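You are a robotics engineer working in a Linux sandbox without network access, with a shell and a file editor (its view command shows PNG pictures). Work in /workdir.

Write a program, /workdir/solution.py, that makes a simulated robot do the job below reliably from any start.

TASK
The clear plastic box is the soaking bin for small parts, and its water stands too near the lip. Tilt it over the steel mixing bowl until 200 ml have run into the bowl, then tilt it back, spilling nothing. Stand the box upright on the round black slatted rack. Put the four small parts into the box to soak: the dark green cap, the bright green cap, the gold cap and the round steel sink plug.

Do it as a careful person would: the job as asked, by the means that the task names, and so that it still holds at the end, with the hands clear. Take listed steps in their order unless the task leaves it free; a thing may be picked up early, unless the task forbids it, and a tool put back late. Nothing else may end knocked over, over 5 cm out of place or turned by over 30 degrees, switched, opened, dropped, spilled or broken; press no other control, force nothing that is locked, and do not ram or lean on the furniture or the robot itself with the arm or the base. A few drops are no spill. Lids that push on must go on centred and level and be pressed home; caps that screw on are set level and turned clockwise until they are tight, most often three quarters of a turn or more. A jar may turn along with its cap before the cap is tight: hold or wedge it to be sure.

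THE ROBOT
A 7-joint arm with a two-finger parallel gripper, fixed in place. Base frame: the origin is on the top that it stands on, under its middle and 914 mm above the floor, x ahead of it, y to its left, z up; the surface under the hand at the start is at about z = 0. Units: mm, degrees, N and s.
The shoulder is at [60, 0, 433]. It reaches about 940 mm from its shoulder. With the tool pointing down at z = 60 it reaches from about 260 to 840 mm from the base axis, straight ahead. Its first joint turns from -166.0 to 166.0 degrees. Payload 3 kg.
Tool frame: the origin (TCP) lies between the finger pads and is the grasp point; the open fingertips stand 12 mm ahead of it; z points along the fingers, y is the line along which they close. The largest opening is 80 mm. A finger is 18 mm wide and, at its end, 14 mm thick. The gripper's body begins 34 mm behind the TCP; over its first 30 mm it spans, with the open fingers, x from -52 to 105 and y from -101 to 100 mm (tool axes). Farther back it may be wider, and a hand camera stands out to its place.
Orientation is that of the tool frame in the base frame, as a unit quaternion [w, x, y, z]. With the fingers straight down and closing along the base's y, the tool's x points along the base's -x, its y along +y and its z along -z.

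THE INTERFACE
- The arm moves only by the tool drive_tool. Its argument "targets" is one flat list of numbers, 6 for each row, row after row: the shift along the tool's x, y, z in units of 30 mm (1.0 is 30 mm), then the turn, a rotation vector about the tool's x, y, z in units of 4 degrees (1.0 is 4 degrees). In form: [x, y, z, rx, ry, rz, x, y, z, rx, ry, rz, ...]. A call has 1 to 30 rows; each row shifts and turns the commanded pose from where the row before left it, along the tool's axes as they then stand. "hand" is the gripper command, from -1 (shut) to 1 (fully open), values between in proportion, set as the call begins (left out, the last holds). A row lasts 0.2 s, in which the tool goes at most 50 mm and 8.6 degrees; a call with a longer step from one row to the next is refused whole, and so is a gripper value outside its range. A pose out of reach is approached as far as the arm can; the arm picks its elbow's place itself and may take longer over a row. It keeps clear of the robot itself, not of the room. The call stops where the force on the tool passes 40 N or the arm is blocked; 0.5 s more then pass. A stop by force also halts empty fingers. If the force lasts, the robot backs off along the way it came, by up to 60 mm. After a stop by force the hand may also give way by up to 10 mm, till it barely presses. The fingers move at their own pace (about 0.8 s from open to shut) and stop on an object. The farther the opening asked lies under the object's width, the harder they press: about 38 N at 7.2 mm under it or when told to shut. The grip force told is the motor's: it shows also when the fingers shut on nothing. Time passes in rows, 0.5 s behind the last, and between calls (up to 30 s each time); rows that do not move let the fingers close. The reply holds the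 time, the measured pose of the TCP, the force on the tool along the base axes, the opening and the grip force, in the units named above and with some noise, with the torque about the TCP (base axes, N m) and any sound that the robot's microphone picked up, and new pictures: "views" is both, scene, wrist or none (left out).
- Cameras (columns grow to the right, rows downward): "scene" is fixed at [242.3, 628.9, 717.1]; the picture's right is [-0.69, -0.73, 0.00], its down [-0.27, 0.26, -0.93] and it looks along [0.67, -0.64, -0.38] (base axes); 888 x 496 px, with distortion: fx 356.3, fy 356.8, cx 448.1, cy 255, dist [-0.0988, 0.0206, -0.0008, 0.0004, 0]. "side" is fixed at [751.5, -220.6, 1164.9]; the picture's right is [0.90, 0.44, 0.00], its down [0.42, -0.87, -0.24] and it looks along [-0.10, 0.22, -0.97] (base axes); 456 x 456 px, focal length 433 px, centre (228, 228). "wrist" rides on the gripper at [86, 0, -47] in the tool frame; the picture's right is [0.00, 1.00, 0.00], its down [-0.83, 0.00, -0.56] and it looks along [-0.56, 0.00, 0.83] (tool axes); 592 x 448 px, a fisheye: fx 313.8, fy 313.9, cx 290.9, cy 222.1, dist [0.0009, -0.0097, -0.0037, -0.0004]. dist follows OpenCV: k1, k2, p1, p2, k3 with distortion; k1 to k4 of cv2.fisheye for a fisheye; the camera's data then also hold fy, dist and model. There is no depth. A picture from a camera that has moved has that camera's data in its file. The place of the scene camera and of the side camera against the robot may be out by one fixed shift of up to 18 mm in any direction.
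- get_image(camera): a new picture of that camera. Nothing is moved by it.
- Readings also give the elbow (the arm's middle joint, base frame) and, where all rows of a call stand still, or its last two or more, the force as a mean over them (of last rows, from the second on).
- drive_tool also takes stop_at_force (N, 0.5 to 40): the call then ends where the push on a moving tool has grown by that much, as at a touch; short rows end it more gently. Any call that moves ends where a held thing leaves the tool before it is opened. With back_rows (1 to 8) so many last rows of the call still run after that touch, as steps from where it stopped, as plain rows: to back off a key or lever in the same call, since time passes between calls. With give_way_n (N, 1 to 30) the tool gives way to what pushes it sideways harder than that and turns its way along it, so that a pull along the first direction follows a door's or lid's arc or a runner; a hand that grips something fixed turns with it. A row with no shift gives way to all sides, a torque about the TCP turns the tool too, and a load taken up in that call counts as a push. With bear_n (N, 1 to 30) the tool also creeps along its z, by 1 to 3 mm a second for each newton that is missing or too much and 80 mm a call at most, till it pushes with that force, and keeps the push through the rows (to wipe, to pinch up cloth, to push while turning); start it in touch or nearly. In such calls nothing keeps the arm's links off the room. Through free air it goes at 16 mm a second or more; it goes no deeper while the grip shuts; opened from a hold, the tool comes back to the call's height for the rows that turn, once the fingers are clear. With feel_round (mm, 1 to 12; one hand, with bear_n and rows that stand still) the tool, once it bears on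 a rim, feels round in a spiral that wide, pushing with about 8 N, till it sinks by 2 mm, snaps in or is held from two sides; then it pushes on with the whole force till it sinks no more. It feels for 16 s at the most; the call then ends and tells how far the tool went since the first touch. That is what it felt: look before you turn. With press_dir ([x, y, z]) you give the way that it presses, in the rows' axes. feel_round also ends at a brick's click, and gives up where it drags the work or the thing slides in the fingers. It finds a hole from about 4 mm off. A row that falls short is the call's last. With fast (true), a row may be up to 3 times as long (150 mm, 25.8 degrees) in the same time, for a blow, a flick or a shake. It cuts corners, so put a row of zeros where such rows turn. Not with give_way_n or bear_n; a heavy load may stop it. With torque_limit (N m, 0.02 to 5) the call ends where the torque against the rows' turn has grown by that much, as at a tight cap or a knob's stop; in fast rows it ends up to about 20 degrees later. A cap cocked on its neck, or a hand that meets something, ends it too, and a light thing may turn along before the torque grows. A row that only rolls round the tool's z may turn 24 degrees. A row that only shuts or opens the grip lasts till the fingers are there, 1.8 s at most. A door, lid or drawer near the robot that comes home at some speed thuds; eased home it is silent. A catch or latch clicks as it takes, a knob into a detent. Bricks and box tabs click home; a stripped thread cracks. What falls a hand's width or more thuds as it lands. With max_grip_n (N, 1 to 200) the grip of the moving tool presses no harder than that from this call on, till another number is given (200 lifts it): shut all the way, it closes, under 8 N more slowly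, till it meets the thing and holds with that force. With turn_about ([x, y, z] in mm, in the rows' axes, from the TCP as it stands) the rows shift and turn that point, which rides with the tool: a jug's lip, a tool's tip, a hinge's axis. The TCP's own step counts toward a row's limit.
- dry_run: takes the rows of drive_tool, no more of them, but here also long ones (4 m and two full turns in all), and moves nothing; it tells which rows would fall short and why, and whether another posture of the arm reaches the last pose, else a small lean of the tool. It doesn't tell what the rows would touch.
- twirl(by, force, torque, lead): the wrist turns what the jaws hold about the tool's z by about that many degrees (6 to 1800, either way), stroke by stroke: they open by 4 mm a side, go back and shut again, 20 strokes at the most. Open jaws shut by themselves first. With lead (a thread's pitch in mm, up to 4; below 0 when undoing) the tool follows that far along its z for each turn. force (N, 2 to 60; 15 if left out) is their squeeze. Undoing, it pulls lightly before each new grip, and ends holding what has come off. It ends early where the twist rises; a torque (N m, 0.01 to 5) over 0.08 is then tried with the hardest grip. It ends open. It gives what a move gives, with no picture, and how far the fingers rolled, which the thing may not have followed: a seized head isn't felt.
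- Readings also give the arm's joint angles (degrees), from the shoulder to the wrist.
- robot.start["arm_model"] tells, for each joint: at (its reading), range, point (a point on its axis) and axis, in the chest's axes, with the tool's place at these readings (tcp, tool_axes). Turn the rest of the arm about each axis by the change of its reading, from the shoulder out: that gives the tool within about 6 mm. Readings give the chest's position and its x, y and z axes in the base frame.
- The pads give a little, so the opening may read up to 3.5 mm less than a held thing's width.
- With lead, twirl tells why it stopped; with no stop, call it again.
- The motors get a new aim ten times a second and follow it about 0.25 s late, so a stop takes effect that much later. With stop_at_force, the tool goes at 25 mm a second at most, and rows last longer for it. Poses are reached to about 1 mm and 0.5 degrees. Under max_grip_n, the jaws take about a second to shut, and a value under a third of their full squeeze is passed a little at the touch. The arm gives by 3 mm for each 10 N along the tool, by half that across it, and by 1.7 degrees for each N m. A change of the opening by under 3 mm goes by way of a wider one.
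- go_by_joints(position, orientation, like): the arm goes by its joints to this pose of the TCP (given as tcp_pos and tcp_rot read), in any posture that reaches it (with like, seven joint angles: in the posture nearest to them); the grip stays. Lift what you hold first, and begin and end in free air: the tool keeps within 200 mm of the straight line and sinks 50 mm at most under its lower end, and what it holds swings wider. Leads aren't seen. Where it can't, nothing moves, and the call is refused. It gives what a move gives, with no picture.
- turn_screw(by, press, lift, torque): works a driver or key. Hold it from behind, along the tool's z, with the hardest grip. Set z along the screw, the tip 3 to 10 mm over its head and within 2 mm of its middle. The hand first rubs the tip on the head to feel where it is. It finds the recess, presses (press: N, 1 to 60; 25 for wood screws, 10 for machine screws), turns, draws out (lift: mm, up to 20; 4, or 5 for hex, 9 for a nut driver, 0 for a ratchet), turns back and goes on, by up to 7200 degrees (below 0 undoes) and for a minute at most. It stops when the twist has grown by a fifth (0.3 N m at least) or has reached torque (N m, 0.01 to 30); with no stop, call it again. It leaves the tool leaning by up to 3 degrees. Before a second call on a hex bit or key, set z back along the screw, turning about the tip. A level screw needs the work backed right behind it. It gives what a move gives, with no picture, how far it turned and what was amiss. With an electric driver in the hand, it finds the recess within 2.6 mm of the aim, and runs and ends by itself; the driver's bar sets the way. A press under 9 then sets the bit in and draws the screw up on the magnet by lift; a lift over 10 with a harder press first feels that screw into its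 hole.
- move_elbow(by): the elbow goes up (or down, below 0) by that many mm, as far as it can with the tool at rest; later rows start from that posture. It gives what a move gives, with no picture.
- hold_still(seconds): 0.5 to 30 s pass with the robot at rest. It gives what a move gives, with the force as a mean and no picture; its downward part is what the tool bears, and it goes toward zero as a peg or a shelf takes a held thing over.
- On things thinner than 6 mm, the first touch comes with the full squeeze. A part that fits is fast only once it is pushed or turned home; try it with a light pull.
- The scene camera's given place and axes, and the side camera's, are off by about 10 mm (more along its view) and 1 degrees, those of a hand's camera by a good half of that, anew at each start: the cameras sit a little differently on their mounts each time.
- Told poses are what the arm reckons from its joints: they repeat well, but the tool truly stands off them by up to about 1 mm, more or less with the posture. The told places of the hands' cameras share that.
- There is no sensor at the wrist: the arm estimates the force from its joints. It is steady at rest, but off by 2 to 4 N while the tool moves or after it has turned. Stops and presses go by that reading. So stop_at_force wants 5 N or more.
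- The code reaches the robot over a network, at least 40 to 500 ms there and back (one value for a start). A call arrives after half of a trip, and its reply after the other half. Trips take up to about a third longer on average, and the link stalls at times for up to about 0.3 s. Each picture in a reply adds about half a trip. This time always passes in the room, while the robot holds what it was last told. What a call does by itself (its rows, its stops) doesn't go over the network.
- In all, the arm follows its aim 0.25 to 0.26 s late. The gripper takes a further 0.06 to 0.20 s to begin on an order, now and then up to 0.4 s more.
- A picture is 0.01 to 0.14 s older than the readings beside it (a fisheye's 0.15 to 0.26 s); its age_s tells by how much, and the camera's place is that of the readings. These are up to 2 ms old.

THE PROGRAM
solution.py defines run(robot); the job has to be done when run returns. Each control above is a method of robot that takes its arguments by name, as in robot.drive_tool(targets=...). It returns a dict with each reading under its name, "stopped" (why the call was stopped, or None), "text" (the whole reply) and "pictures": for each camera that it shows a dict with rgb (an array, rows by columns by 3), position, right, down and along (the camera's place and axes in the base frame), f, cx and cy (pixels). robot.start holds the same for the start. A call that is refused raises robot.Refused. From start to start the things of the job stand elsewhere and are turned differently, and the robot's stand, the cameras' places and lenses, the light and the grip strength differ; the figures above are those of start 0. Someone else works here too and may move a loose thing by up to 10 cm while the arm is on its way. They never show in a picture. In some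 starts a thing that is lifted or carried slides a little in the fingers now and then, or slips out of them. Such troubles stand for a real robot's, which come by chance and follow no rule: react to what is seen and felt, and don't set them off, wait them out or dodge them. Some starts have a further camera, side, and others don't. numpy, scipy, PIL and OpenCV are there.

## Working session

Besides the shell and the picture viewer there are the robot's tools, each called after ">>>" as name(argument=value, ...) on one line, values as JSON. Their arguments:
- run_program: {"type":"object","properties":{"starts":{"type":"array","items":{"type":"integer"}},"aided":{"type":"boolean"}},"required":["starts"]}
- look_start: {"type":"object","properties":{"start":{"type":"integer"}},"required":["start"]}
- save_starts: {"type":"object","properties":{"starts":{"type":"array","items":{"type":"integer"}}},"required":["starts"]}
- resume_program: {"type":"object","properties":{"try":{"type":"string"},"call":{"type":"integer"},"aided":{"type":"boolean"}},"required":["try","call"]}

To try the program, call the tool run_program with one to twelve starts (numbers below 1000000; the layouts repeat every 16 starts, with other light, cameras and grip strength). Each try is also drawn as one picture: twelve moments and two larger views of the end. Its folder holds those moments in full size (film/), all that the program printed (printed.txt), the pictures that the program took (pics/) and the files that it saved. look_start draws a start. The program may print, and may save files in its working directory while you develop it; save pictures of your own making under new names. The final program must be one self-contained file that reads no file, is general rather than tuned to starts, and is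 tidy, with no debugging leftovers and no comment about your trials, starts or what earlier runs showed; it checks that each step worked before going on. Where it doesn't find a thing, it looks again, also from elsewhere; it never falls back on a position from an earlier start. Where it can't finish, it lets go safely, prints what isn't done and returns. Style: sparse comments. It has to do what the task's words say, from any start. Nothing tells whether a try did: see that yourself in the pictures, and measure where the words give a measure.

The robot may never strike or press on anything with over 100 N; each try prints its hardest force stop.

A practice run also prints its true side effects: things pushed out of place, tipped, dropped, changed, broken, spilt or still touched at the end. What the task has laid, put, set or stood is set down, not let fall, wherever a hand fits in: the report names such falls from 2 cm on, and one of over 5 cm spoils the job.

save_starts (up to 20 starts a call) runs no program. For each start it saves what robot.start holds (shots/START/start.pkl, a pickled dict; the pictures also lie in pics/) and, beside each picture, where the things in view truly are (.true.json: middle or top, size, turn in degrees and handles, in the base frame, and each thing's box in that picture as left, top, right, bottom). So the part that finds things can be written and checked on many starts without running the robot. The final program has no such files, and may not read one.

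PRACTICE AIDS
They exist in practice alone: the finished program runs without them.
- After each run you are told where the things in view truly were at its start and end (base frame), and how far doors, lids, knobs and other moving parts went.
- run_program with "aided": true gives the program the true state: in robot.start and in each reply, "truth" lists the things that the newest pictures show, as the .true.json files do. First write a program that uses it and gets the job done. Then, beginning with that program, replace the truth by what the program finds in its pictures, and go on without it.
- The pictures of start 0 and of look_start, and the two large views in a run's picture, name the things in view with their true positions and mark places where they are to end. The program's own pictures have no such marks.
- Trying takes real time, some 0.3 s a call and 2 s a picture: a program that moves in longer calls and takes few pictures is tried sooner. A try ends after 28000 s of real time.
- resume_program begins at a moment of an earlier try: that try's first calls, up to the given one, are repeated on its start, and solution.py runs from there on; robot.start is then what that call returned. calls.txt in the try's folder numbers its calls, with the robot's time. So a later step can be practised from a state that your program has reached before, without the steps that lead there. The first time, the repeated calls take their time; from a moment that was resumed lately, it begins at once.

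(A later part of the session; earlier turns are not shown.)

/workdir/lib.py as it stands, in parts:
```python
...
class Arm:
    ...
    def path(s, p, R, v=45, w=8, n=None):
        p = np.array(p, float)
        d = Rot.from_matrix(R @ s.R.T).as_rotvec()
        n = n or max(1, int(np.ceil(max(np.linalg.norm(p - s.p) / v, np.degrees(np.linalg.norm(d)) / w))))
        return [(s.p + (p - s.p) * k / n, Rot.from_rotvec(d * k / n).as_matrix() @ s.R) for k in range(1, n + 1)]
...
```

>>> run_program(starts=[100,101,102,103,104,105,106,107], aided=true)

```text
start 100: the program ran to its end; ended at 40 s after 12 calls; force stops 0; side effects: none; picture: runs/005_start100/film.png
truly, at the start (base frame, mm): food box middle [607.0, -184.0, 30.0], turned -98.0 degrees; steel mixing bowl middle [878.0, -116.0, 63.0], turned -89.0 degrees; trivet middle [356.0, -157.0, 9.0], turned -89.0 degrees; green bottle cap middle [620.0, 0.0, 8.0], turned -180.0 degrees; plug middle [362.0, 101.0, 14.0], turned -12.0 degrees; lid middle [400.0, 10.0, 10.0], turned -180.0 degrees; lid middle [300.0, 20.0, 9.0], turned -180.0 degrees; kataifi pastry strip middle [421.0, -592.0, 126.0]; kataifi pastry strip middle [421.0, -589.0, 114.0]; kataifi pastry strip middle [466.0, -593.0, 128.0]; kataifi pastry strip middle [462.0, -601.0, 117.0]; butcher block board middle [440.0, -515.0, 19.0], turned 180.0 degrees; kataifi pastry strip middle [510.0, -602.0, 126.0]
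truly, at the end (base frame, mm): food box middle [607.0, -184.0, 30.0], turned -98.0 degrees; steel mixing bowl middle [878.0, -116.0, 63.0], turned -89.0 degrees; trivet middle [356.0, -157.0, 9.0], turned -89.0 degrees; green bottle cap middle [620.0, 0.0, 8.0], turned -180.0 degrees; plug middle [362.0, 101.0, 14.0], turned -12.0 degrees; lid middle [400.0, 10.0, 10.0], turned -180.0 degrees; lid middle [300.0, 20.0, 9.0], turned -180.0 degrees; butcher block board middle [440.0, -515.0, 19.0], turned 180.0 degrees; kataifi pastry strip middle [421.0, -592.0, 126.0]; white enamel bowl middle [25.0, -265.0, 39.0], turned -180.0 degrees; kataifi pastry strip middle [421.0, -589.0, 114.0]; kataifi pastry strip middle [466.0, -593.0, 128.0]
start [390.2, -254.8, 377.3] [  5. -25. -42. 146. -20.  54. -22.] []
survey [428.2, -308.7, 430.3] [  4.  -3. -43. 119.  -2.  78.   2.] []
survey [539.7, -0.4, 430.3] [ 22.  -3. -21. 119.  -1.  78.   1.] []
survey [426.8, 307.8, 429.8] [ 39.  -3.   1. 120.   0.  78.  -0.] []
bowl [752.8, -98.8, 339.1] [  8.  37. -22.  81.  14.  70.  -8.] []
box [577.6, -174.7, 219.7] [  9.  22. -27. 127.  17.  35. -12.] []
boxA [605.1, -194.4, 170.3] [ -13.   30.   -6.  120.    6.   31. -106.] []
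boxB [576.3, -180.0, 170.5] [  6.  28. -24. 126.  22.  29. -27.] []
part [608.8, -0.2, 170.3] [ 20.  28. -19. 126.  18.  29. -13.] []
part [338.7, 22.2, 170.7] [111.  36. -82. 168.  82.  36. -54.] []
part [438.8, 10.1, 170.8] [ 89.  42. -73. 152.  75.  42. -51.] []
part [398.6, 113.1, 171.0] [108.  38. -74. 156.  74.  38. -50.] []
rack [390.8, -176.0, 261.0] [ 68.  43. -94. 146.  46.  66. -36.] []

start 101: the program ran to its end; ended at 37 s after 12 calls; force stops 0; side effects: none; picture: runs/005_start101/film.png
truly, at the start (base frame, mm): food box middle [731.0, -173.0, 30.0], turned 92.0 degrees; steel mixing bowl middle [972.0, -28.0, 63.0], turned -30.0 degrees; trivet middle [413.0, -112.0, 9.0], turned 180.0 degrees; green bottle cap middle [770.0, 0.0, 8.0], turned 180.0 degrees; plug middle [514.0, 95.0, 14.0], turned -33.0 degrees; lid middle [550.0, 10.0, 10.0], turned 180.0 degrees; lid middle [450.0, 20.0, 9.0], turned 180.0 degrees
truly, at the end (base frame, mm): food box middle [731.0, -173.0, 30.0], turned 92.0 degrees; steel mixing bowl middle [972.0, -28.0, 63.0], turned -30.0 degrees; trivet middle [413.0, -112.0, 9.0], turned 180.0 degrees; green bottle cap middle [770.0, 0.0, 8.0], turned 180.0 degrees; plug middle [514.0, 95.0, 14.0], turned -33.0 degrees; lid middle [550.0, 10.0, 10.0], turned 180.0 degrees; lid middle [450.0, 20.0, 9.0], turned 180.0 degrees; white enamel bowl middle [175.0, -265.0, 39.0], turned 180.0 degrees
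start [318.1, 230.8, 393.5] [ 41. -34.   1. 157.   0.  57.  41.] []
survey [427.4, 308.7, 429.9] [ 45.  -2.  -5. 119.  -0.  78.   0.] []
survey [539.6, 0.4, 429.6] [ 23.  -3. -23. 120.  -1.  78.   1.] []
survey [428.0, -307.9, 429.9] [  2.  -3. -41. 119.  -2.  78.   1.] []
bowl [759.5, -20.1, 339.4] [ 16.  37. -24.  80.  14.  71.  -8.] []
box [701.9, -164.8, 219.9] [  9.  38. -26. 100.  22.  47. -14.] []
boxA [731.6, -182.3, 169.7] [ -11.   46.   -5.   91.    5.   44. -110.] []
boxB [701.3, -173.2, 169.2] [  4.  43. -22.  99.  22.  42. -30.] []
part [759.7, 1.4, 168.9] [ 17.  48. -21.  89.  21.  46. -12.] []
part [439.8, 20.6, 168.8] [ 32.  10. -25. 158.  18.  13. -13.] []
part [539.3, 10.6, 168.6] [ 29.  21. -24. 140.  22.  23. -16.] []
part [504.0, 94.3, 168.6] [ 36.  18. -21. 145.  18.  19. -13.] []
rack [450.8, -122.6, 259.3] [ 24.   1. -41. 144.   1.  50.  -1.] []

start 102: the program ran to its end; ended at 39 s after 12 calls; force stops 0; side effects: none; picture: runs/005_start102/film.png
truly, at the start (base frame, mm): food box middle [630.0, -128.0, 30.0], turned -48.0 degrees; steel mixing bowl middle [884.0, -95.0, 63.0], turned -5.0 degrees; trivet middle [310.0, -170.0, 9.0], turned 88.0 degrees; green bottle cap middle [620.0, 0.0, 8.0], turned 180.0 degrees; plug middle [484.0, 77.0, 14.0], turned 27.0 degrees; lid middle [400.0, 10.0, 10.0], turned 180.0 degrees; lid middle [300.0, 20.0, 9.0], turned 180.0 degrees
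truly, at the end (base frame, mm): food box middle [630.0, -128.0, 30.0], turned -48.0 degrees; steel mixing bowl middle [884.0, -95.0, 63.0], turned -5.0 degrees; trivet middle [310.0, -170.0, 9.0], turned 88.0 degrees; green bottle cap middle [620.0, 0.0, 8.0], turned 180.0 degrees; plug middle [484.0, 77.0, 14.0], turned 27.0 degrees; lid middle [400.0, 10.0, 10.0], turned 180.0 degrees; lid middle [300.0, 20.0, 9.0], turned 180.0 degrees; white enamel bowl middle [25.0, -265.0, 39.0], turned 180.0 degrees; butcher block board middle [440.0, -515.0, 19.0], turned 180.0 degrees; kataifi pastry strip middle [420.0, -592.0, 126.0]; kataifi pastry strip middle [421.0, -589.0, 114.0]; kataifi pastry strip middle [466.0, -593.0, 128.0]; kataifi pastry strip middle [462.0, -601.0, 117.0]
start [453.8, 0.2, 391.7] [ -0. -24.   0. 150.   0.  54.   0.] []
survey [427.4, 309.3, 429.9] [ 20.  -3.  20. 119.   1.  78.  -1.] []
survey [540.1, 0.2, 430.1] [  0.  -3.  -0. 119.   0.  78.  -0.] []
survey [427.0, -308.3, 429.8] [-20.  -3. -20. 120.  -1.  78.   1.] []
bowl [754.9, -80.0, 340.3] [-3. 35. -4. 81.  2. 69. -1.] []
box [599.7, -121.1, 220.1] [ -6.  20.  -6. 127.   4.  33.  -2.] []
boxA [636.7, -135.6, 170.6] [ -32.   33.   19.  117.  -19.   33. -132.] []
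boxB [607.1, -148.3, 170.9] [-18.  28.   2. 123.  -2.  29. -56.] []
part [609.4, 0.1, 170.4] [  5.  26.  -4. 127.   3.  27.  -2.] []
part [339.7, 23.4, 170.3] [112.  37. -81. 168.  83.  37. -54.] []
part [440.0, 10.8, 170.2] [ 89.  44. -73. 152.  76.  43. -51.] []
part [474.1, 75.4, 169.6] [ 91.  45. -70. 145.  73.  44. -49.] []
rack [342.1, -191.5, 260.0] [ 69.  47. -98. 152.  49.  67. -38.] []

start 103: the program ran to its end; ended at 37 s after 12 calls; force stops 0; side effects: none; picture: runs/005_start103/film.png
truly, at the start (base frame, mm): food box middle [742.0, -203.0, 30.0], turned -180.0 degrees; steel mixing bowl middle [970.0, -100.0, 63.0], turned 180.0 degrees; trivet middle [266.0, -52.0, 9.0], turned -13.0 degrees; green bottle cap middle [770.0, 0.0, 8.0], turned 180.0 degrees; plug middle [606.0, 91.0, 14.0], turned -80.0 degrees; lid middle [550.0, 10.0, 10.0], turned 180.0 degrees; lid middle [450.0, 20.0, 9.0], turned 180.0 degrees
truly, at the end (base frame, mm): food box middle [742.0, -203.0, 30.0], turned -180.0 degrees; steel mixing bowl middle [970.0, -100.0, 63.0], turned 180.0 degrees; trivet middle [266.0, -52.0, 9.0], turned -13.0 degrees; green bottle cap middle [770.0, 0.0, 8.0], turned 180.0 degrees; plug middle [606.0, 91.0, 14.0], turned -80.0 degrees; lid middle [550.0, 10.0, 10.0], turned 180.0 degrees; lid middle [450.0, 20.0, 9.0], turned 180.0 degrees; white enamel bowl middle [175.0, -265.0, 39.0], turned 180.0 degrees
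start [538.2, -106.5, 422.5] [  3. -10. -15. 130.  -3.  59. -10.] []
survey [427.6, -308.6, 429.5] [-11.  -3. -28. 119.  -1.  78.   1.] []
survey [538.7, 0.6, 429.7] [  8.  -3.  -8. 120.  -0.  78.   0.] []
survey [426.7, 308.1, 429.8] [ 27.  -3.  13. 119.   1.  78.  -1.] []
bowl [754.9, -76.9, 340.0] [ 0. 35. -9. 81.  6. 70. -3.] []
box [712.4, -194.2, 219.5] [ -7.  38. -11.  96.  10.  46.  -6.] []
boxA [731.9, -202.4, 168.9] [-11.  46.  -7.  89.   8.  45. -21.] []
boxB [742.1, -232.9, 169.6] [ -26.   50.   10.   83.  -10.   48. -104.] []
part [759.6, 0.3, 169.4] [ 6. 46. -7. 90.  7. 44. -4.] []
part [439.5, 19.6, 169.3] [ 11.   9.  -6. 159.   5.  12.  -3.] []
part [539.4, 9.5, 169.0] [  8.  19.  -6. 141.   6.  21.  -5.] []
part [595.7, 89.3, 170.2] [ 13.  25.  -3. 128.   3.  27.  -2.] []
rack [389.5, -83.8, 258.6] [  1. -10. -15. 157.  -4.  48.   3.] []

start 104: the program ran to its end; ended at 35 s after 12 calls; force stops 0; side effects: none; picture: runs/005_start104/film.png
truly, at the start (base frame, mm): food box middle [655.0, -189.0, 30.0], turned 158.0 degrees; steel mixing bowl middle [936.0, -73.0, 63.0], turned -80.0 degrees; trivet middle [422.0, -126.0, 9.0], turned -96.0 degrees; green bottle cap middle [720.0, 0.0, 8.0], turned 180.0 degrees; plug middle [708.0, 94.0, 14.0], turned -149.0 degrees; lid middle [500.0, 10.0, 10.0], turned 180.0 degrees; lid middle [400.0, 20.0, 9.0], turned 180.0 degrees
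truly, at the end (base frame, mm): food box middle [655.0, -189.0, 30.0], turned 158.0 degrees; steel mixing bowl middle [936.0, -73.0, 63.0], turned -80.0 degrees; trivet middle [422.0, -126.0, 9.0], turned -96.0 degrees; green bottle cap middle [720.0, 0.0, 8.0], turned 180.0 degrees; plug middle [708.0, 94.0, 14.0], turned -149.0 degrees; lid middle [500.0, 10.0, 10.0], turned 180.0 degrees; lid middle [400.0, 20.0, 9.0], turned 180.0 degrees; white enamel bowl middle [125.0, -265.0, 39.0], turned 180.0 degrees
start [375.3, -106.5, 452.6] [  3. -43. -19. 152. -14.  70.  -6.] []
survey [427.7, -308.4, 430.1] [ -6.  -3. -34. 119.  -2.  78.   1.] []
survey [539.1, -0.0, 429.7] [ 13.  -3. -13. 120.  -0.  78.   0.] []
survey [426.9, 308.5, 430.0] [ 31.  -3.   8. 120.   0.  78.  -0.] []
bowl [756.5, -58.5, 339.4] [  5.  35. -13.  81.   8.  70.  -4.] []
box [625.4, -181.0, 218.8] [ -1.  26. -17. 118.  12.  38.  -8.] []
boxA [645.2, -185.3, 169.4] [ -1.  35. -17. 112.  17.  35.  -7.] []
boxB [643.6, -217.4, 169.2] [-21.  35.   1. 110.  -1.  35. -88.] []
part [709.9, -0.0, 169.3] [  9.  39. -10. 104.  10.  38.  -6.] []
part [440.0, 22.2, 168.9] [ 17.   9. -12. 159.   8.  12.  -5.] []
part [489.7, 9.1, 169.4] [ 15.  14. -12. 150.   9.  17.  -7.] []
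part [697.8, 92.3, 169.3] [ 15.  38.  -7. 105.   8.  37.  -5.] []
rack [459.5, -138.8, 258.3] [  5.   3. -24. 141.   2.  51.  -2.] []

start 105: the program ran to its end; ended at 40 s after 12 calls; force stops 0; side effects: none; picture: runs/005_start105/film.png
truly, at the start (base frame, mm): food box middle [573.0, -130.0, 30.0], turned -10.0 degrees; steel mixing bowl middle [947.0, 4.0, 63.0], turned 154.0 degrees; trivet middle [266.0, -29.0, 9.0], turned 178.0 degrees; green bottle cap middle [720.0, 0.0, 8.0], turned 180.0 degrees; plug middle [700.0, 96.0, 14.0], turned -171.0 degrees; lid middle [500.0, 10.0, 10.0], turned 180.0 degrees; lid middle [400.0, 20.0, 9.0], turned 180.0 degrees
truly, at the end (base frame, mm): food box middle [573.0, -130.0, 30.0], turned -10.0 degrees; steel mixing bowl middle [947.0, 4.0, 63.0], turned 154.0 degrees; trivet middle [266.0, -29.0, 9.0], turned 178.0 degrees; green bottle cap middle [720.0, 0.0, 8.0], turned 180.0 degrees; plug middle [700.0, 96.0, 14.0], turned -171.0 degrees; lid middle [500.0, 10.0, 10.0], turned 180.0 degrees; lid middle [400.0, 20.0, 9.0], turned 180.0 degrees; white enamel bowl middle [125.0, -265.0, 39.0], turned 180.0 degrees
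start [365.1, 276.2, 361.8] [ 40. -18.   2. 149.   1.  49.  41.] []
survey [428.3, 308.0, 429.8] [ 42.  -2.  -2. 119.   0.  78.  -0.] []
survey [539.0, -0.1, 429.7] [ 20.  -3. -20. 120.  -1.  78.   1.] []
survey [426.6, -308.4, 429.8] [ -2.  -3. -38. 120.  -2.  78.   2.] []
bowl [759.5, 3.8, 339.3] [ 15.  37. -20.  80.  12.  70.  -6.] []
box [543.4, -122.3, 219.7] [ 15.  15. -28. 138.  14.  30. -10.] []
boxA [562.8, -128.0, 169.2] [ 10.  25. -22. 132.  21.  26. -19.] []
boxB [567.3, -159.7, 169.8] [ -12.   24.   -5.  130.    5.   26. -101.] []
part [709.6, 0.1, 169.4] [ 17.  40. -18. 103.  18.  39. -11.] []
part [439.1, 22.2, 169.1] [ 27.   9. -20. 159.  13.  13.  -9.] []
part [488.9, 9.5, 168.8] [ 24.  14. -19. 150.  15.  17. -11.] []
part [689.4, 94.4, 168.6] [ 23.  38. -15. 107.  15.  37. -10.] []
rack [396.4, -47.2, 259.2] [ 20. -11. -29. 156.  -7.  48.   6.] []

start 106: the program ran to its end; ended at 40 s after 13 calls; force stops 0; side effects: none; picture: runs/005_start106/film.png
truly, at the start (base frame, mm): food box middle [498.0, 315.0, 30.0], turned -137.0 degrees; steel mixing bowl middle [638.0, 617.0, 63.0], turned -47.0 degrees; trivet middle [308.0, 126.0, 9.0], turned -53.0 degrees; green bottle cap middle [474.0, 474.0, 8.0], turned -135.0 degrees; plug middle [305.0, 444.0, 14.0], turned -121.0 degrees; lid middle [311.0, 325.0, 10.0], turned -135.0 degrees; lid middle [233.0, 262.0, 9.0], turned -135.0 degrees
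truly, at the end (base frame, mm): food box middle [498.0, 315.0, 30.0], turned -137.0 degrees; steel mixing bowl middle [638.0, 617.0, 63.0], turned -47.0 degrees; trivet middle [308.0, 126.0, 9.0], turned -53.0 degrees; green bottle cap middle [474.0, 474.0, 8.0], turned -135.0 degrees; plug middle [305.0, 444.0, 14.0], turned -121.0 degrees; lid middle [311.0, 325.0, 10.0], turned -135.0 degrees; lid middle [233.0, 262.0, 9.0], turned -135.0 degrees; white enamel bowl middle [240.0, -134.0, 39.0], turned -135.0 degrees
start [206.1, 332.7, 460.6] [ 64. -34.   2. 147.   1.  67.  65.] []
survey [427.8, 308.1, 429.7] [ 57.  -3. -17. 119.  -1.  78.   1.] []
survey [538.7, -0.5, 429.6] [ 34.  -3. -34. 120.  -1.  78.   1.] []
survey [426.1, -308.4, 429.3] [ 20.  -5. -59. 120.  -4.  78.   3.] []
bowl [537.5, 511.2, 339.1] [ 59.  36. -16.  81.  10.  70.  -5.] []
box [472.6, 297.0, 219.7] [ 58.  15. -22. 136.  11.  30.  -8.] []
boxA [488.9, 307.8, 169.4] [ 55.  25. -18. 131.  17.  26. -19.] []
boxB [517.2, 293.0, 169.4] [  34.   25.   -2.  128.    1.   27. -101.] []
part [466.3, 466.2, 169.5] [ 63.  35. -14. 111.  15.  35. -10.] []
part [254.1, 295.5, 169.9] [ 73.   6. -14. 163.   7.  11.  -4.] []
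part [304.4, 317.5, 169.8] [ 72.  11. -16. 155.  13.  15.  -9.] []
part [299.6, 435.6, 169.1] [ 74.  21. -11. 137.  10.  23.  -8.] []
rack [361.9, 153.6, 259.7] [ 59. -12. -33. 156.  -8.  49.   6.] []

start 107: the program ran to its end; ended at 37 s after 13 calls; force stops 0; side effects: none; picture: runs/005_start107/film.png
truly, at the start (base frame, mm): food box middle [609.0, 374.0, 30.0], turned -36.0 degrees; steel mixing bowl middle [702.0, 626.0, 63.0], turned -125.0 degrees; trivet middle [409.0, 193.0, 9.0], turned -29.0 degrees; green bottle cap middle [509.0, 509.0, 8.0], turned -135.0 degrees; plug middle [377.0, 457.0, 14.0], turned -111.0 degrees; lid middle [346.0, 361.0, 10.0], turned -135.0 degrees; lid middle [269.0, 297.0, 9.0], turned -135.0 degrees; kataifi pastry strip middle [787.0, -51.0, 126.0]; kataifi pastry strip middle [785.0, -48.0, 114.0]; kataifi pastry strip middle [819.0, -19.0, 128.0]; white enamel bowl middle [276.0, -99.0, 39.0], turned -135.0 degrees; kataifi pastry strip middle [823.0, -27.0, 117.0]
truly, at the end (base frame, mm): food box middle [609.0, 374.0, 30.0], turned -36.0 degrees; steel mixing bowl middle [702.0, 626.0, 63.0], turned -125.0 degrees; trivet middle [409.0, 193.0, 9.0], turned -29.0 degrees; green bottle cap middle [509.0, 509.0, 8.0], turned -135.0 degrees; plug middle [377.0, 457.0, 14.0], turned -111.0 degrees; lid middle [346.0, 361.0, 10.0], turned -135.0 degrees; lid middle [269.0, 297.0, 9.0], turned -135.0 degrees; white enamel bowl middle [276.0, -99.0, 39.0], turned -135.0 degrees; butcher block board middle [746.0, 18.0, 19.0], turned -135.0 degrees
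start [477.2, 89.0, 382.5] [ 10. -17.   2. 145.   1.  52.  12.] []
survey [427.2, 308.5, 429.8] [ 25.  -3.  15. 119.   1.  78.  -1.] []
survey [539.4, -0.1, 430.2] [  5.  -3.  -5. 120.  -0.  78.   0.] []
survey [426.9, -308.3, 430.2] [-15.  -3. -24. 119.  -1.  78.   1.] []
bowl [560.1, 489.6, 339.7] [34. 36. 14. 80. -8. 70.  5.] []
box [583.5, 357.1, 220.2] [ 26.  31.   8. 108.  -6.  41.   4.] []
boxA [616.0, 368.9, 169.9] [ 10.  45.  26.  98. -27.  44. -94.] []
boxB [590.2, 350.3, 169.5] [ 24.  37.  10. 107. -10.  36. -14.] []
part [501.0, 501.8, 169.6] [ 39.  42.  10.  99. -11.  41.   7.] []
part [262.3, 288.6, 169.8] [ 36.   6.  17. 164.  -9.  11.   6.] []
part [339.0, 353.1, 170.1] [ 36.  16.  14. 146. -12.  19.   8.] []
part [369.5, 449.0, 169.4] [ 40.  26.  14. 127. -13.  28.   9.] []
rack [443.4, 213.3, 259.8] [ 22.   5.   7. 138.  -1.  52.   1.] []
```

```bash
cd /workdir; sed -i "s/^        print(tag, o\['tcp_pos'\].*$/        pass/" e4.py; cat lib.py e4.py > solution.py; ls -la runs/005_start100 | head; df -h . | tail -1
```

```text
total 13364
drwxr-xr-x  4 agent agent     4096 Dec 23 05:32 .
drwxr-xr-x 13 agent agent     4096 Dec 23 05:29 ..
-rw-r--r--  1 agent agent      240 Jan  1  1970 calls.txt
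drwxr-xr-x  2 agent agent     4096 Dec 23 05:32 film
-rw-r--r--  1 agent agent  1313703 Jan  1  1970 film.png
-rw-r--r--  1 agent agent 12333375 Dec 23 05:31 log.pkl
drwxr-xr-x  2 agent agent     4096 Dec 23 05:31 pics
-rw-r--r--  1 agent agent      886 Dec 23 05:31 printed.txt
-rw-r--r--  1 agent agent     5079 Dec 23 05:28 solution.py
/dev/vda        252G  1.7G   80G   3% /
```

>>> run_program(starts=[108,109,110,111,112,113,114,115], aided=true)

```text
start 108: the program ran to its end; ended at 47 s after 13 calls; force stops 0; side effects: none; picture: runs/006_start108/film.png
truly, at the start (base frame, mm): food box middle [503.0, 331.0, 30.0], turned 122.0 degrees; steel mixing bowl middle [691.0, 621.0, 63.0], turned -71.0 degrees; trivet middle [327.0, 144.0, 9.0], turned 63.0 degrees; green bottle cap middle [509.0, 509.0, 8.0], turned -135.0 degrees; plug middle [410.0, 513.0, 14.0], turned -153.0 degrees; lid middle [346.0, 361.0, 10.0], turned -135.0 degrees; lid middle [269.0, 297.0, 9.0], turned -135.0 degrees
truly, at the end (base frame, mm): food box middle [503.0, 331.0, 30.0], turned 122.0 degrees; steel mixing bowl middle [691.0, 621.0, 63.0], turned -71.0 degrees; trivet middle [327.0, 144.0, 9.0], turned 63.0 degrees; green bottle cap middle [509.0, 509.0, 8.0], turned -135.0 degrees; plug middle [410.0, 513.0, 14.0], turned -153.0 degrees; lid middle [346.0, 361.0, 10.0], turned -135.0 degrees; lid middle [269.0, 297.0, 9.0], turned -135.0 degrees; white enamel bowl middle [276.0, -99.0, 39.0], turned -135.0 degrees

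start 109: the program ran to its end; ended at 37 s after 13 calls; force stops 0; side effects: none; picture: runs/006_start109/film.png
truly, at the start (base frame, mm): food box middle [572.0, 326.0, 30.0], turned -150.0 degrees; steel mixing bowl middle [638.0, 669.0, 63.0], turned 129.0 degrees; trivet middle [308.0, 130.0, 9.0], turned 37.0 degrees; green bottle cap middle [474.0, 474.0, 8.0], turned -135.0 degrees; plug middle [338.0, 458.0, 14.0], turned 171.0 degrees; lid middle [311.0, 325.0, 10.0], turned -135.0 degrees; lid middle [233.0, 262.0, 9.0], turned -135.0 degrees
truly, at the end (base frame, mm): food box middle [572.0, 326.0, 30.0], turned -150.0 degrees; steel mixing bowl middle [638.0, 669.0, 63.0], turned 129.0 degrees; trivet middle [308.0, 130.0, 9.0], turned 37.0 degrees; green bottle cap middle [474.0, 474.0, 8.0], turned -135.0 degrees; plug middle [338.0, 458.0, 14.0], turned 171.0 degrees; lid middle [311.0, 325.0, 10.0], turned -135.0 degrees; lid middle [233.0, 262.0, 9.0], turned -135.0 degrees; white enamel bowl middle [240.0, -134.0, 39.0], turned -135.0 degrees

start 110: the program ran to its end; ended at 36 s after 13 calls; force stops 0; side effects: none; picture: runs/006_start110/film.png
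truly, at the start (base frame, mm): food box middle [538.0, 366.0, 30.0], turned -47.0 degrees; steel mixing bowl middle [735.0, 604.0, 63.0], turned 129.0 degrees; trivet middle [296.0, 113.0, 9.0], turned 41.0 degrees; green bottle cap middle [474.0, 474.0, 8.0], turned -135.0 degrees; plug middle [436.0, 214.0, 14.0], turned 171.0 degrees; lid middle [311.0, 325.0, 10.0], turned -135.0 degrees; lid middle [233.0, 262.0, 9.0], turned -135.0 degrees; kataifi pastry strip middle [751.0, -86.0, 126.0]; kataifi pastry strip middle [749.0, -83.0, 114.0]; kataifi pastry strip middle [784.0, -54.0, 128.0]; kataifi pastry strip middle [787.0, -63.0, 117.0]
truly, at the end (base frame, mm): food box middle [538.0, 366.0, 30.0], turned -47.0 degrees; steel mixing bowl middle [735.0, 604.0, 63.0], turned 129.0 degrees; trivet middle [296.0, 113.0, 9.0], turned 41.0 degrees; green bottle cap middle [474.0, 474.0, 8.0], turned -135.0 degrees; plug middle [436.0, 214.0, 14.0], turned 171.0 degrees; lid middle [311.0, 325.0, 10.0], turned -135.0 degrees; lid middle [233.0, 262.0, 9.0], turned -135.0 degrees; white enamel bowl middle [240.0, -134.0, 39.0], turned -135.0 degrees

start 111: the program ran to its end; ended at 38 s after 12 calls; force stops 0; side effects: none; picture: runs/006_start111/film.png
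truly, at the start (base frame, mm): food box middle [571.0, -130.0, 30.0], turned -88.0 degrees; steel mixing bowl middle [870.0, -105.0, 63.0], turned -70.0 degrees; trivet middle [342.0, -112.0, 9.0], turned 178.0 degrees; green bottle cap middle [620.0, 0.0, 8.0], turned 180.0 degrees; plug middle [588.0, 89.0, 14.0], turned 41.0 degrees; lid middle [400.0, 10.0, 10.0], turned 180.0 degrees; lid middle [300.0, 20.0, 9.0], turned 180.0 degrees
truly, at the end (base frame, mm): food box middle [571.0, -130.0, 30.0], turned -88.0 degrees; steel mixing bowl middle [870.0, -105.0, 63.0], turned -70.0 degrees; trivet middle [342.0, -112.0, 9.0], turned 178.0 degrees; green bottle cap middle [620.0, 0.0, 8.0], turned 180.0 degrees; plug middle [588.0, 89.0, 14.0], turned 41.0 degrees; lid middle [400.0, 10.0, 10.0], turned 180.0 degrees; lid middle [300.0, 20.0, 9.0], turned 180.0 degrees; white enamel bowl middle [25.0, -265.0, 39.0], turned 180.0 degrees

start 112: the program ran to its end; ended at 37 s after 12 calls; force stops 0; side effects: none; picture: runs/006_start112/film.png
truly, at the start (base frame, mm): food box middle [666.0, -204.0, 30.0], turned 171.0 degrees; steel mixing bowl middle [967.0, -53.0, 63.0], turned -94.0 degrees; trivet middle [360.0, -136.0, 9.0], turned 15.0 degrees; green bottle cap middle [720.0, 0.0, 8.0], turned -180.0 degrees; plug middle [614.0, -22.0, 14.0], turned 32.0 degrees; lid middle [500.0, 10.0, 10.0], turned -180.0 degrees; lid middle [400.0, 20.0, 9.0], turned -180.0 degrees
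truly, at the end (base frame, mm): food box middle [666.0, -204.0, 30.0], turned 171.0 degrees; steel mixing bowl middle [967.0, -53.0, 63.0], turned -94.0 degrees; trivet middle [360.0, -136.0, 9.0], turned 15.0 degrees; green bottle cap middle [720.0, 0.0, 8.0], turned -180.0 degrees; plug middle [614.0, -22.0, 14.0], turned 32.0 degrees; lid middle [500.0, 10.0, 10.0], turned -180.0 degrees; lid middle [400.0, 20.0, 9.0], turned -180.0 degrees; white enamel bowl middle [125.0, -265.0, 39.0], turned -180.0 degrees

start 113: the program ran to its end; ended at 34 s after 12 calls; force stops 0; side effects: none; picture: runs/006_start113/film.png
truly, at the start (base frame, mm): food box middle [488.0, 259.0, 30.0], turned -49.0 degrees; steel mixing bowl middle [735.0, 576.0, 63.0], turned -128.0 degrees; trivet middle [341.0, 119.0, 9.0], turned -145.0 degrees; green bottle cap middle [474.0, 474.0, 8.0], turned -135.0 degrees; plug middle [544.0, 422.0, 14.0], turned -153.0 degrees; lid middle [311.0, 325.0, 10.0], turned -135.0 degrees; lid middle [233.0, 262.0, 9.0], turned -135.0 degrees; kataifi pastry strip middle [751.0, -86.0, 126.0]; kataifi pastry strip middle [749.0, -83.0, 114.0]
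truly, at the end (base frame, mm): food box middle [488.0, 259.0, 30.0], turned -49.0 degrees; steel mixing bowl middle [735.0, 576.0, 63.0], turned -128.0 degrees; trivet middle [341.0, 119.0, 9.0], turned -145.0 degrees; green bottle cap middle [474.0, 474.0, 8.0], turned -135.0 degrees; plug middle [544.0, 422.0, 14.0], turned -153.0 degrees; lid middle [311.0, 325.0, 10.0], turned -135.0 degrees; lid middle [233.0, 262.0, 9.0], turned -135.0 degrees; white enamel bowl middle [240.0, -134.0, 39.0], turned -135.0 degrees; butcher block board middle [711.0, -18.0, 19.0], turned -135.0 degrees

start 114: the program ran to its end; ended at 37 s after 13 calls; force stops 0; side effects: none; picture: runs/006_start114/film.png
truly, at the start (base frame, mm): food box middle [537.0, 324.0, 30.0], turned 20.0 degrees; steel mixing bowl middle [665.0, 644.0, 63.0], turned -14.0 degrees; trivet middle [320.0, 160.0, 9.0], turned 39.0 degrees; green bottle cap middle [509.0, 509.0, 8.0], turned -135.0 degrees; plug middle [304.0, 453.0, 14.0], turned 46.0 degrees; lid middle [346.0, 361.0, 10.0], turned -135.0 degrees; lid middle [269.0, 297.0, 9.0], turned -135.0 degrees
truly, at the end (base frame, mm): food box middle [537.0, 324.0, 30.0], turned 20.0 degrees; steel mixing bowl middle [665.0, 644.0, 63.0], turned -14.0 degrees; trivet middle [320.0, 160.0, 9.0], turned 39.0 degrees; green bottle cap middle [509.0, 509.0, 8.0], turned -135.0 degrees; plug middle [304.0, 453.0, 14.0], turned 46.0 degrees; lid middle [346.0, 361.0, 10.0], turned -135.0 degrees; lid middle [269.0, 297.0, 9.0], turned -135.0 degrees; white enamel bowl middle [276.0, -99.0, 39.0], turned -135.0 degrees

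start 115: the program ran to its end; ended at 38 s after 13 calls; force stops 0; side effects: none; picture: runs/006_start115/film.png
truly, at the start (base frame, mm): food box middle [551.0, 289.0, 30.0], turned 25.0 degrees; steel mixing bowl middle [639.0, 624.0, 63.0], turned 45.0 degrees; trivet middle [347.0, 149.0, 9.0], turned 37.0 degrees; green bottle cap middle [509.0, 509.0, 8.0], turned -135.0 degrees; plug middle [357.0, 466.0, 14.0], turned 78.0 degrees; lid middle [346.0, 361.0, 10.0], turned -135.0 degrees; lid middle [269.0, 297.0, 9.0], turned -135.0 degrees
truly, at the end (base frame, mm): food box middle [551.0, 289.0, 30.0], turned 25.0 degrees; steel mixing bowl middle [639.0, 624.0, 63.0], turned 45.0 degrees; trivet middle [347.0, 149.0, 9.0], turned 37.0 degrees; green bottle cap middle [509.0, 509.0, 8.0], turned -135.0 degrees; plug middle [357.0, 466.0, 14.0], turned 78.0 degrees; lid middle [346.0, 361.0, 10.0], turned -135.0 degrees; lid middle [269.0, 297.0, 9.0], turned -135.0 degrees; white enamel bowl middle [276.0, -99.0, 39.0], turned -135.0 degrees
```

```bash
cd /workdir; mkdir -p src; cat > src/a_head.py <<'E'
"""Pour 200 ml from the soaking box into the bowl, stand the box on the rack and put four small parts into it."""
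import itertools
from dataclasses import dataclass

import cv2
import numpy as np
from scipy import ndimage
from scipy.optimize import brentq, least_squares, minimize
from scipy.spatial.transform import Rotation


# ---------------------------------------------------------------- geometry

def turn(x=0.0, y=0.0, z=0.0):
    return Rotation.from_rotvec([x, y, z], degrees=True).as_matrix()


def rotvec(matrix):
    return Rotation.from_matrix(matrix).as_rotvec(degrees=True)


def wrap(angle, low=-180.0, period=360.0):
    return (angle - low) % period + low


def at(point, z):
    return np.array([point[0], point[1], z], float)


def circle(n):
    a = np.arange(n) * 2 * np.pi / n
    return np.stack([np.cos(a), np.sin(a), np.zeros(n)], 1)


def grid(centre, half, step, z=0.0):
    ticks = np.arange(-half, half + step / 2, step)
    x, y = np.meshgrid(centre[0] + ticks, centre[1] + ticks)
    return np.dstack([x, y, np.full_like(x, z)])


def blur(image, sigma):
    return cv2.GaussianBlur(image, (0, 0), sigma)

E
cat > src/b_camera.py <<'E'

# ---------------------------------------------------------------- wrist camera

class View:
    """A wrist picture. `mount` is the shared correction of the camera's place and axes."""

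    def __init__(self, picture, opening, mount):
        self.rgb = picture["rgb"].astype(np.float32)
        self.told_place = np.array(picture["position"], float)
        self.told_axes = np.array([picture["right"], picture["down"], picture["along"]], float).T
        self.focal = np.array([picture["f"], picture["fy"]])
        self.middle = np.array([picture["cx"], picture["cy"]])
        self.dist = np.array(picture["dist"], float)
        self.mount = mount
        self.clear = self.unhidden(opening)

    def pose(self, mount=None):
        mount = self.mount if mount is None else mount
        return self.told_place + self.told_axes @ mount[:3], self.told_axes @ turn(*mount[3:])

    def bend(self, angle):
        return angle * np.polyval([*self.dist[::-1], 1.0], angle * angle)

    def lens(self, local):
        radius = np.hypot(local[..., 0], local[..., 1]) + 1e-9
        angle = np.minimum(np.arctan2(radius, local[..., 2]), 1.4)
        return self.middle + self.focal * local[..., :2] * (self.bend(angle) / radius)[..., None]

    def project(self, points):
        place, axes = self.pose()
        return self.lens((points - place) @ axes)

    def hit(self, pixels, z=0.0, mount=None):
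        flat = (np.asarray(pixels, float) - self.middle) / self.focal
        radius = np.linalg.norm(flat, axis=-1, keepdims=True) + 1e-9
        angle = radius.copy()
        for _ in range(6):
            angle += radius - self.bend(angle)
        place, axes = self.pose(mount)
        rays = np.concatenate([flat / radius * np.sin(angle), np.cos(angle)], -1) @ axes.T
        return place + rays * ((z - place[2]) / np.minimum(rays[..., 2], -0.02))[..., None]

    def unhidden(self, opening):
        rows, columns = self.rgb.shape[:2]
        mask = np.zeros((rows, columns), np.uint8)
        cv2.circle(mask, tuple(int(v) for v in self.middle), int(1.01 * self.focal[0]), 1, -1)
        mask[:3] = mask[:, :3] = mask[:, -3:] = 0
        mask[int(0.87 * rows):] = 0
        for side in (-1, 1):
            corners = [(x, side * (opening / 2 + y), z) for x in (-13, 13)
                       for y, z in ((-4, 15), (18, 15), (-4, -34), (32, -34), (32, -20))]
            pixels = self.lens((np.array(corners) - CAMERA_PLACE) @ CAMERA_AXES)
            cv2.fillConvexPoly(mask, cv2.convexHull(pixels.astype(np.int32)), 0)
        return mask

    def sample(self, points, image=None):
        """Values of the picture at world points (rows x columns x 3), and which of them are in sight."""
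        pixels = self.project(points).astype(np.float32)
        image = self.rgb if image is None else image
        values = cv2.remap(image, pixels, None, cv2.INTER_LINEAR, borderMode=cv2.BORDER_REPLICATE)
        return values, cv2.remap(self.clear, pixels, None, cv2.INTER_NEAREST) > 0


CAMERA_PLACE = np.array([86.0, 0.0, -47.0])
CAMERA_AXES = np.array([[0.0, -0.8268, -0.5625], [1.0, 0.0, 0.0], [0.0, -0.5625, 0.8268]])


def tie_points(first, second):
    """Pixels of the same spots of the counter's grain in two views."""
    low, high = sorted((first, second), key=lambda v: v.told_place[2])
    step = float(np.clip(high.told_place[2] / 330, 0.7, 1.6))
    centre = (2 * low.hit(low.middle) + high.hit(high.middle)) / 3
    points = grid(centre, 260 * step, step)
    images, seen = [], np.ones(points.shape[:2], np.uint8)
    for view in (first, second):
        values, clear = view.sample(points)
        grey = np.log(values.mean(2) + 10)
        images.append(blur(grey, 1.0) - blur(grey, 6.0))
        seen &= clear
    half, reach = 16, int(22 / step)
    margin = half + reach
    seen = cv2.erode(seen, np.ones((2 * half + 1,) * 2, np.uint8))
    pairs = []
    for i, j in itertools.product(range(margin, len(points) - margin, 26), repeat=2):
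        if not seen[i, j]:
            continue
        patch = images[0][i - half:i + half + 1, j - half:j + half + 1]
        field = images[1][i - margin:i + margin + 1, j - margin:j + margin + 1]
        match = cv2.matchTemplate(field, patch, cv2.TM_CCOEFF_NORMED)
        _, best, _, (u, v) = cv2.minMaxLoc(match)
        if best < 0.7 or not (0 < u < 2 * reach and 0 < v < 2 * reach):
            continue
        shift = [u - reach + vertex(match[v, u - 1:u + 2]), v - reach + vertex(match[v - 1:v + 2, u]), 0]
        cv2.circle(match, (u, v), 5, 0, -1)
        if match.max() < best - 0.2:
            pairs.append((first.project(points[i, j]), second.project(points[i, j] + step * np.array(shift))))
    return first, second, np.array(pairs).reshape(-1, 2, 2), step


def vertex(three):
    return 0.5 * (three[0] - three[2]) / min(three[0] - 2 * three[1] + three[2], -1e-9)


def fit_mount(ties, guess):
    """The correction of the camera's mount that makes the views agree on the counter."""
    def misfit(mount):
        gaps = [(a.hit(pixels[:, 0], 0, mount) - b.hit(pixels[:, 1], 0, mount))[:, :2].ravel() / step
                for a, b, pixels, step in ties if len(pixels)]
        return np.concatenate(gaps + [mount / [10, 10, 10, 1, 1, 1]])

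    rough = least_squares(misfit, guess, loss="soft_l1", f_scale=1.0).x
    return least_squares(misfit, rough, loss="cauchy", f_scale=0.7).x

E
cat > dev.py <<'E'
import glob, pickle, os, sys, time
import numpy as np
for f in sorted(glob.glob('/workdir/src/*.py')):
    exec(compile(open(f).read(), f, 'exec'))
def load(d):
    log = pickle.load(open(d + '/log.pkl', 'rb'))
    mount = np.zeros(6)
    if os.path.exists(d + '/mount.npy'): mount[:] = np.load(d + '/mount.npy')
    V = {}; T = {}
    for tag, o in log:
        V.setdefault(tag, []).append(View(o['pictures']['wrist'], o['grip_width'], mount))
        for t in o.get('truth', []):
            n = t['name']
            if n == 'lid': n = 'gold' if t['size'][2] > 19 else 'bright'
            n = {'food box': 'box', 'steel mixing bowl': 'bowl', 'trivet': 'rack', 'green bottle cap': 'dark'}.get(n, n)
            T[n] = t
    return V, T, mount
DIRS = sorted(glob.glob('/workdir/runs/00[56]_start*'), key=lambda d: int(d.split('start')[1]))
def u8(a): return np.clip(a, 0, 255).astype(np.uint8)
def tile(ims, cols, out, rgb=True):
    ims = [u8(i if i.ndim == 3 else np.dstack([i] * 3)) for i in ims]
    h = max(i.shape[0] for i in ims); w = max(i.shape[1] for i in ims)
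    M = np.zeros(((len(ims) + cols - 1) // cols * h, cols * w, 3), np.uint8)
    for k, i in enumerate(ims): M[k // cols * h:k // cols * h + i.shape[0], k % cols * w:k % cols * w + i.shape[1]] = i
    cv2.imwrite(out, M[:, :, ::-1])
E
cat > t.py <<'E'
from dev import *
np.set_printoptions(precision=2,suppress=True,linewidth=200)
for d in DIRS:
    V,T,m=load(d); m[:]=0
    t0=time.time()
    S=V['survey']
    ties=[tie_points(S[0],S[1]),tie_points(S[1],S[2]),tie_points(S[1],V['start'][0])]
    m1=fit_mount(ties,m); m[:]=m1
    b=[V[k][0] for k in ('box','boxA','boxB')]
    ties+=[tie_points(b[0],b[1]),tie_points(b[1],b[2]),tie_points(b[0],b[2]),tie_points(b[0],V['bowl'][0]),tie_points(b[0],S[1])]
    m2=fit_mount(ties,m); m[:]=m2; t1=time.time()
    P=V['part']
    ties+=[tie_points(P[i],P[j]) for i,j in ((0,2),(1,2),(2,3),(0,3))]+[tie_points(P[0],b[2]),tie_points(P[0],b[1]),tie_points(V['rack'][0],P[1]),tie_points(V['rack'][0],b[0])]
    m3=fit_mount(ties,m); m[:]=m3
    res=np.concatenate([np.linalg.norm((a.hit(p[:,0])-b.hit(p[:,1])),axis=1) for a,b,p,s in ties if len(p)])
    print(d[-3:],m1,m2,m3,[len(t[2]) for t in ties[:8]],np.median(res).round(2),round(t1-t0,1))
    np.save(d+'/mount.npy',m3)
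E
python3 t.py
```

```text
100 [ 6.14  2.04 -0.71 -0.03  0.33  0.41] [ 5.23 -0.34 -0.89 -0.24  0.39  0.44] [ 5.32 -0.47 -1.11 -0.27  0.39  0.37] [89, 61, 86, 153, 171, 160, 92, 80] 0.42 3.7
101 [-3.74  5.77 -1.92 -0.19  0.25 -0.27] [-5.14  4.01 -1.84 -0.32  0.25 -0.17] [-4.82  3.67 -1.73 -0.37  0.2  -0.14] [89, 91, 58, 160, 178, 172, 125, 66] 0.39 4.0
102 [-1.05  8.86 -3.51  0.81 -0.1   0.64] [ 1.59  0.33 -0.62  0.51  0.05  0.26] [ 1.82  0.21 -0.87  0.48  0.03  0.16] [66, 96, 123, 156, 163, 195, 85, 74] 0.38 3.7
103 [-1.64  6.51  6.75  0.43  0.16  0.09] [-0.09  3.06  5.54 -0.07  0.26 -0.07] [-0.35  3.02  5.13 -0.12  0.35 -0.14] [100, 96, 124, 130, 125, 114, 100, 52] 0.87 3.5
104 [ 0.9   3.46  4.36  0.49  0.16 -0.04] [ 0.72  0.89  5.03  0.32  0.21 -0.14] [ 1.06  0.83  4.87  0.3   0.16 -0.13] [94, 85, 123, 145, 142, 140, 104, 72] 0.35 3.8
105 [-2.4   3.42  2.56  0.02  0.24  0.14] [-1.9   2.82  2.37 -0.03  0.27  0.04] [-1.48  3.38  3.1   0.09  0.17  0.07] [88, 107, 60, 194, 154, 160, 103, 81] 0.59 3.5
106 [ 5.08 -4.51  3.69 -0.57 -0.69  0.04] [ 3.34 -6.27  3.67 -0.78 -0.62  0.11] [ 3.6  -5.92  3.7  -0.71 -0.65  0.11] [105, 27, 63, 205, 163, 168, 90, 89] 0.52 4.0
107 [-0.31 -8.69  7.5   0.15  0.57  0.02] [ -0.56 -11.4    7.57  -0.05   0.63  -0.03] [ -0.73 -11.41   7.61  -0.04   0.67  -0.06] [94, 24, 66, 165, 157, 167, 111, 65] 0.49 4.2
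108 [  0.98  -1.06 -13.89   0.15   0.07  -0.1 ] [ -0.35  -1.9  -14.4    0.02   0.06  -0.01] [ -0.37  -1.68 -15.24   0.04   0.07  -0.03] [73, 31, 87, 172, 176, 208, 90, 90] 0.45 4.4
109 [-0.01  3.87 -8.7   0.01  0.55 -0.31] [-0.2   1.17 -8.04 -0.19  0.63 -0.44] [ 0.12  1.65 -9.39 -0.15  0.59 -0.47] [78, 37, 67, 202, 163, 173, 127, 81] 0.47 3.6
110 [ 0.4  -2.83 -0.26  0.12 -0.24  0.89] [ 3.08 -6.17 -0.22 -0.04 -0.2   0.63] [ 2.73 -6.22  0.05 -0.04 -0.1   0.51] [75, 36, 69, 167, 175, 203, 93, 78] 0.37 4.1
111 [ 5.06  0.72  3.73 -0.09  0.12  0.08] [4.83 2.78 3.46 0.04 0.18 0.11] [ 4.55  2.5   2.47 -0.03  0.23  0.03] [63, 87, 122, 158, 162, 188, 76, 73] 0.64 4.1
112 [ 0.89  2.13  1.19 -0.23 -0.23  0.27] [-0.03 -0.34  1.32 -0.4  -0.19  0.3 ] [ 0.31 -0.42  0.98 -0.43 -0.23  0.26] [95, 93, 120, 142, 118, 116, 119, 70] 0.37 4.2
113 [-0.12  8.12  6.16 -0.01 -0.   -0.63] [-0.99  3.99  8.15 -0.09 -0.   -0.51] [-0.99  4.39  8.04 -0.01 -0.05 -0.4 ] [25, 97, 66, 148, 156, 182, 90, 83] 0.47 5.6
114 [ 1.89 -0.2  -5.87  0.07 -0.85 -0.51] [ 1.95 -1.8  -5.46  0.01 -0.86 -0.52] [ 2.31 -1.65 -5.55  0.04 -0.89 -0.66] [70, 36, 73, 181, 177, 173, 111, 85] 0.74 5.0
115 [ 3.72 -1.67  3.38 -0.39 -0.18  0.34] [ 3.09 -3.05  3.19 -0.45 -0.2   0.36] [ 3.01 -2.82  3.31 -0.42 -0.17  0.28] [91, 27, 88, 168, 149, 152, 98, 70] 0.41 3.9
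```

```bash
cd /workdir; cat > t.py <<'E'
from dev import *
ims=[]
for d in DIRS:
    V,T,m=load(d); b=T['box']
    v=V['boxA'][0]
    yaw=b['yaw']; al=v.pose()[1][:,2]
    if np.cos(np.radians(yaw))*al[0]+np.sin(np.radians(yaw))*al[1]<0: yaw+=180
    g=grid([0,0],110,.5,34)[90:-90]
    o,_=v.sample(g@turn(z=yaw).T+at(b['centre'],0))
    o=u8((o/o.mean()*110-40)*1.6).copy()
    for x in (-70,70): cv2.line(o,(220+2*x,120),(220+2*x,140),(255,0,0),1)
    for y in (-37,37): cv2.line(o,(210,130+2*y),(230,130+2*y),(255,0,0),1)
    ims.append(o)
tile(ims,4,'v/a.png')
E
python3 t.py
```

```text
(no output)
```

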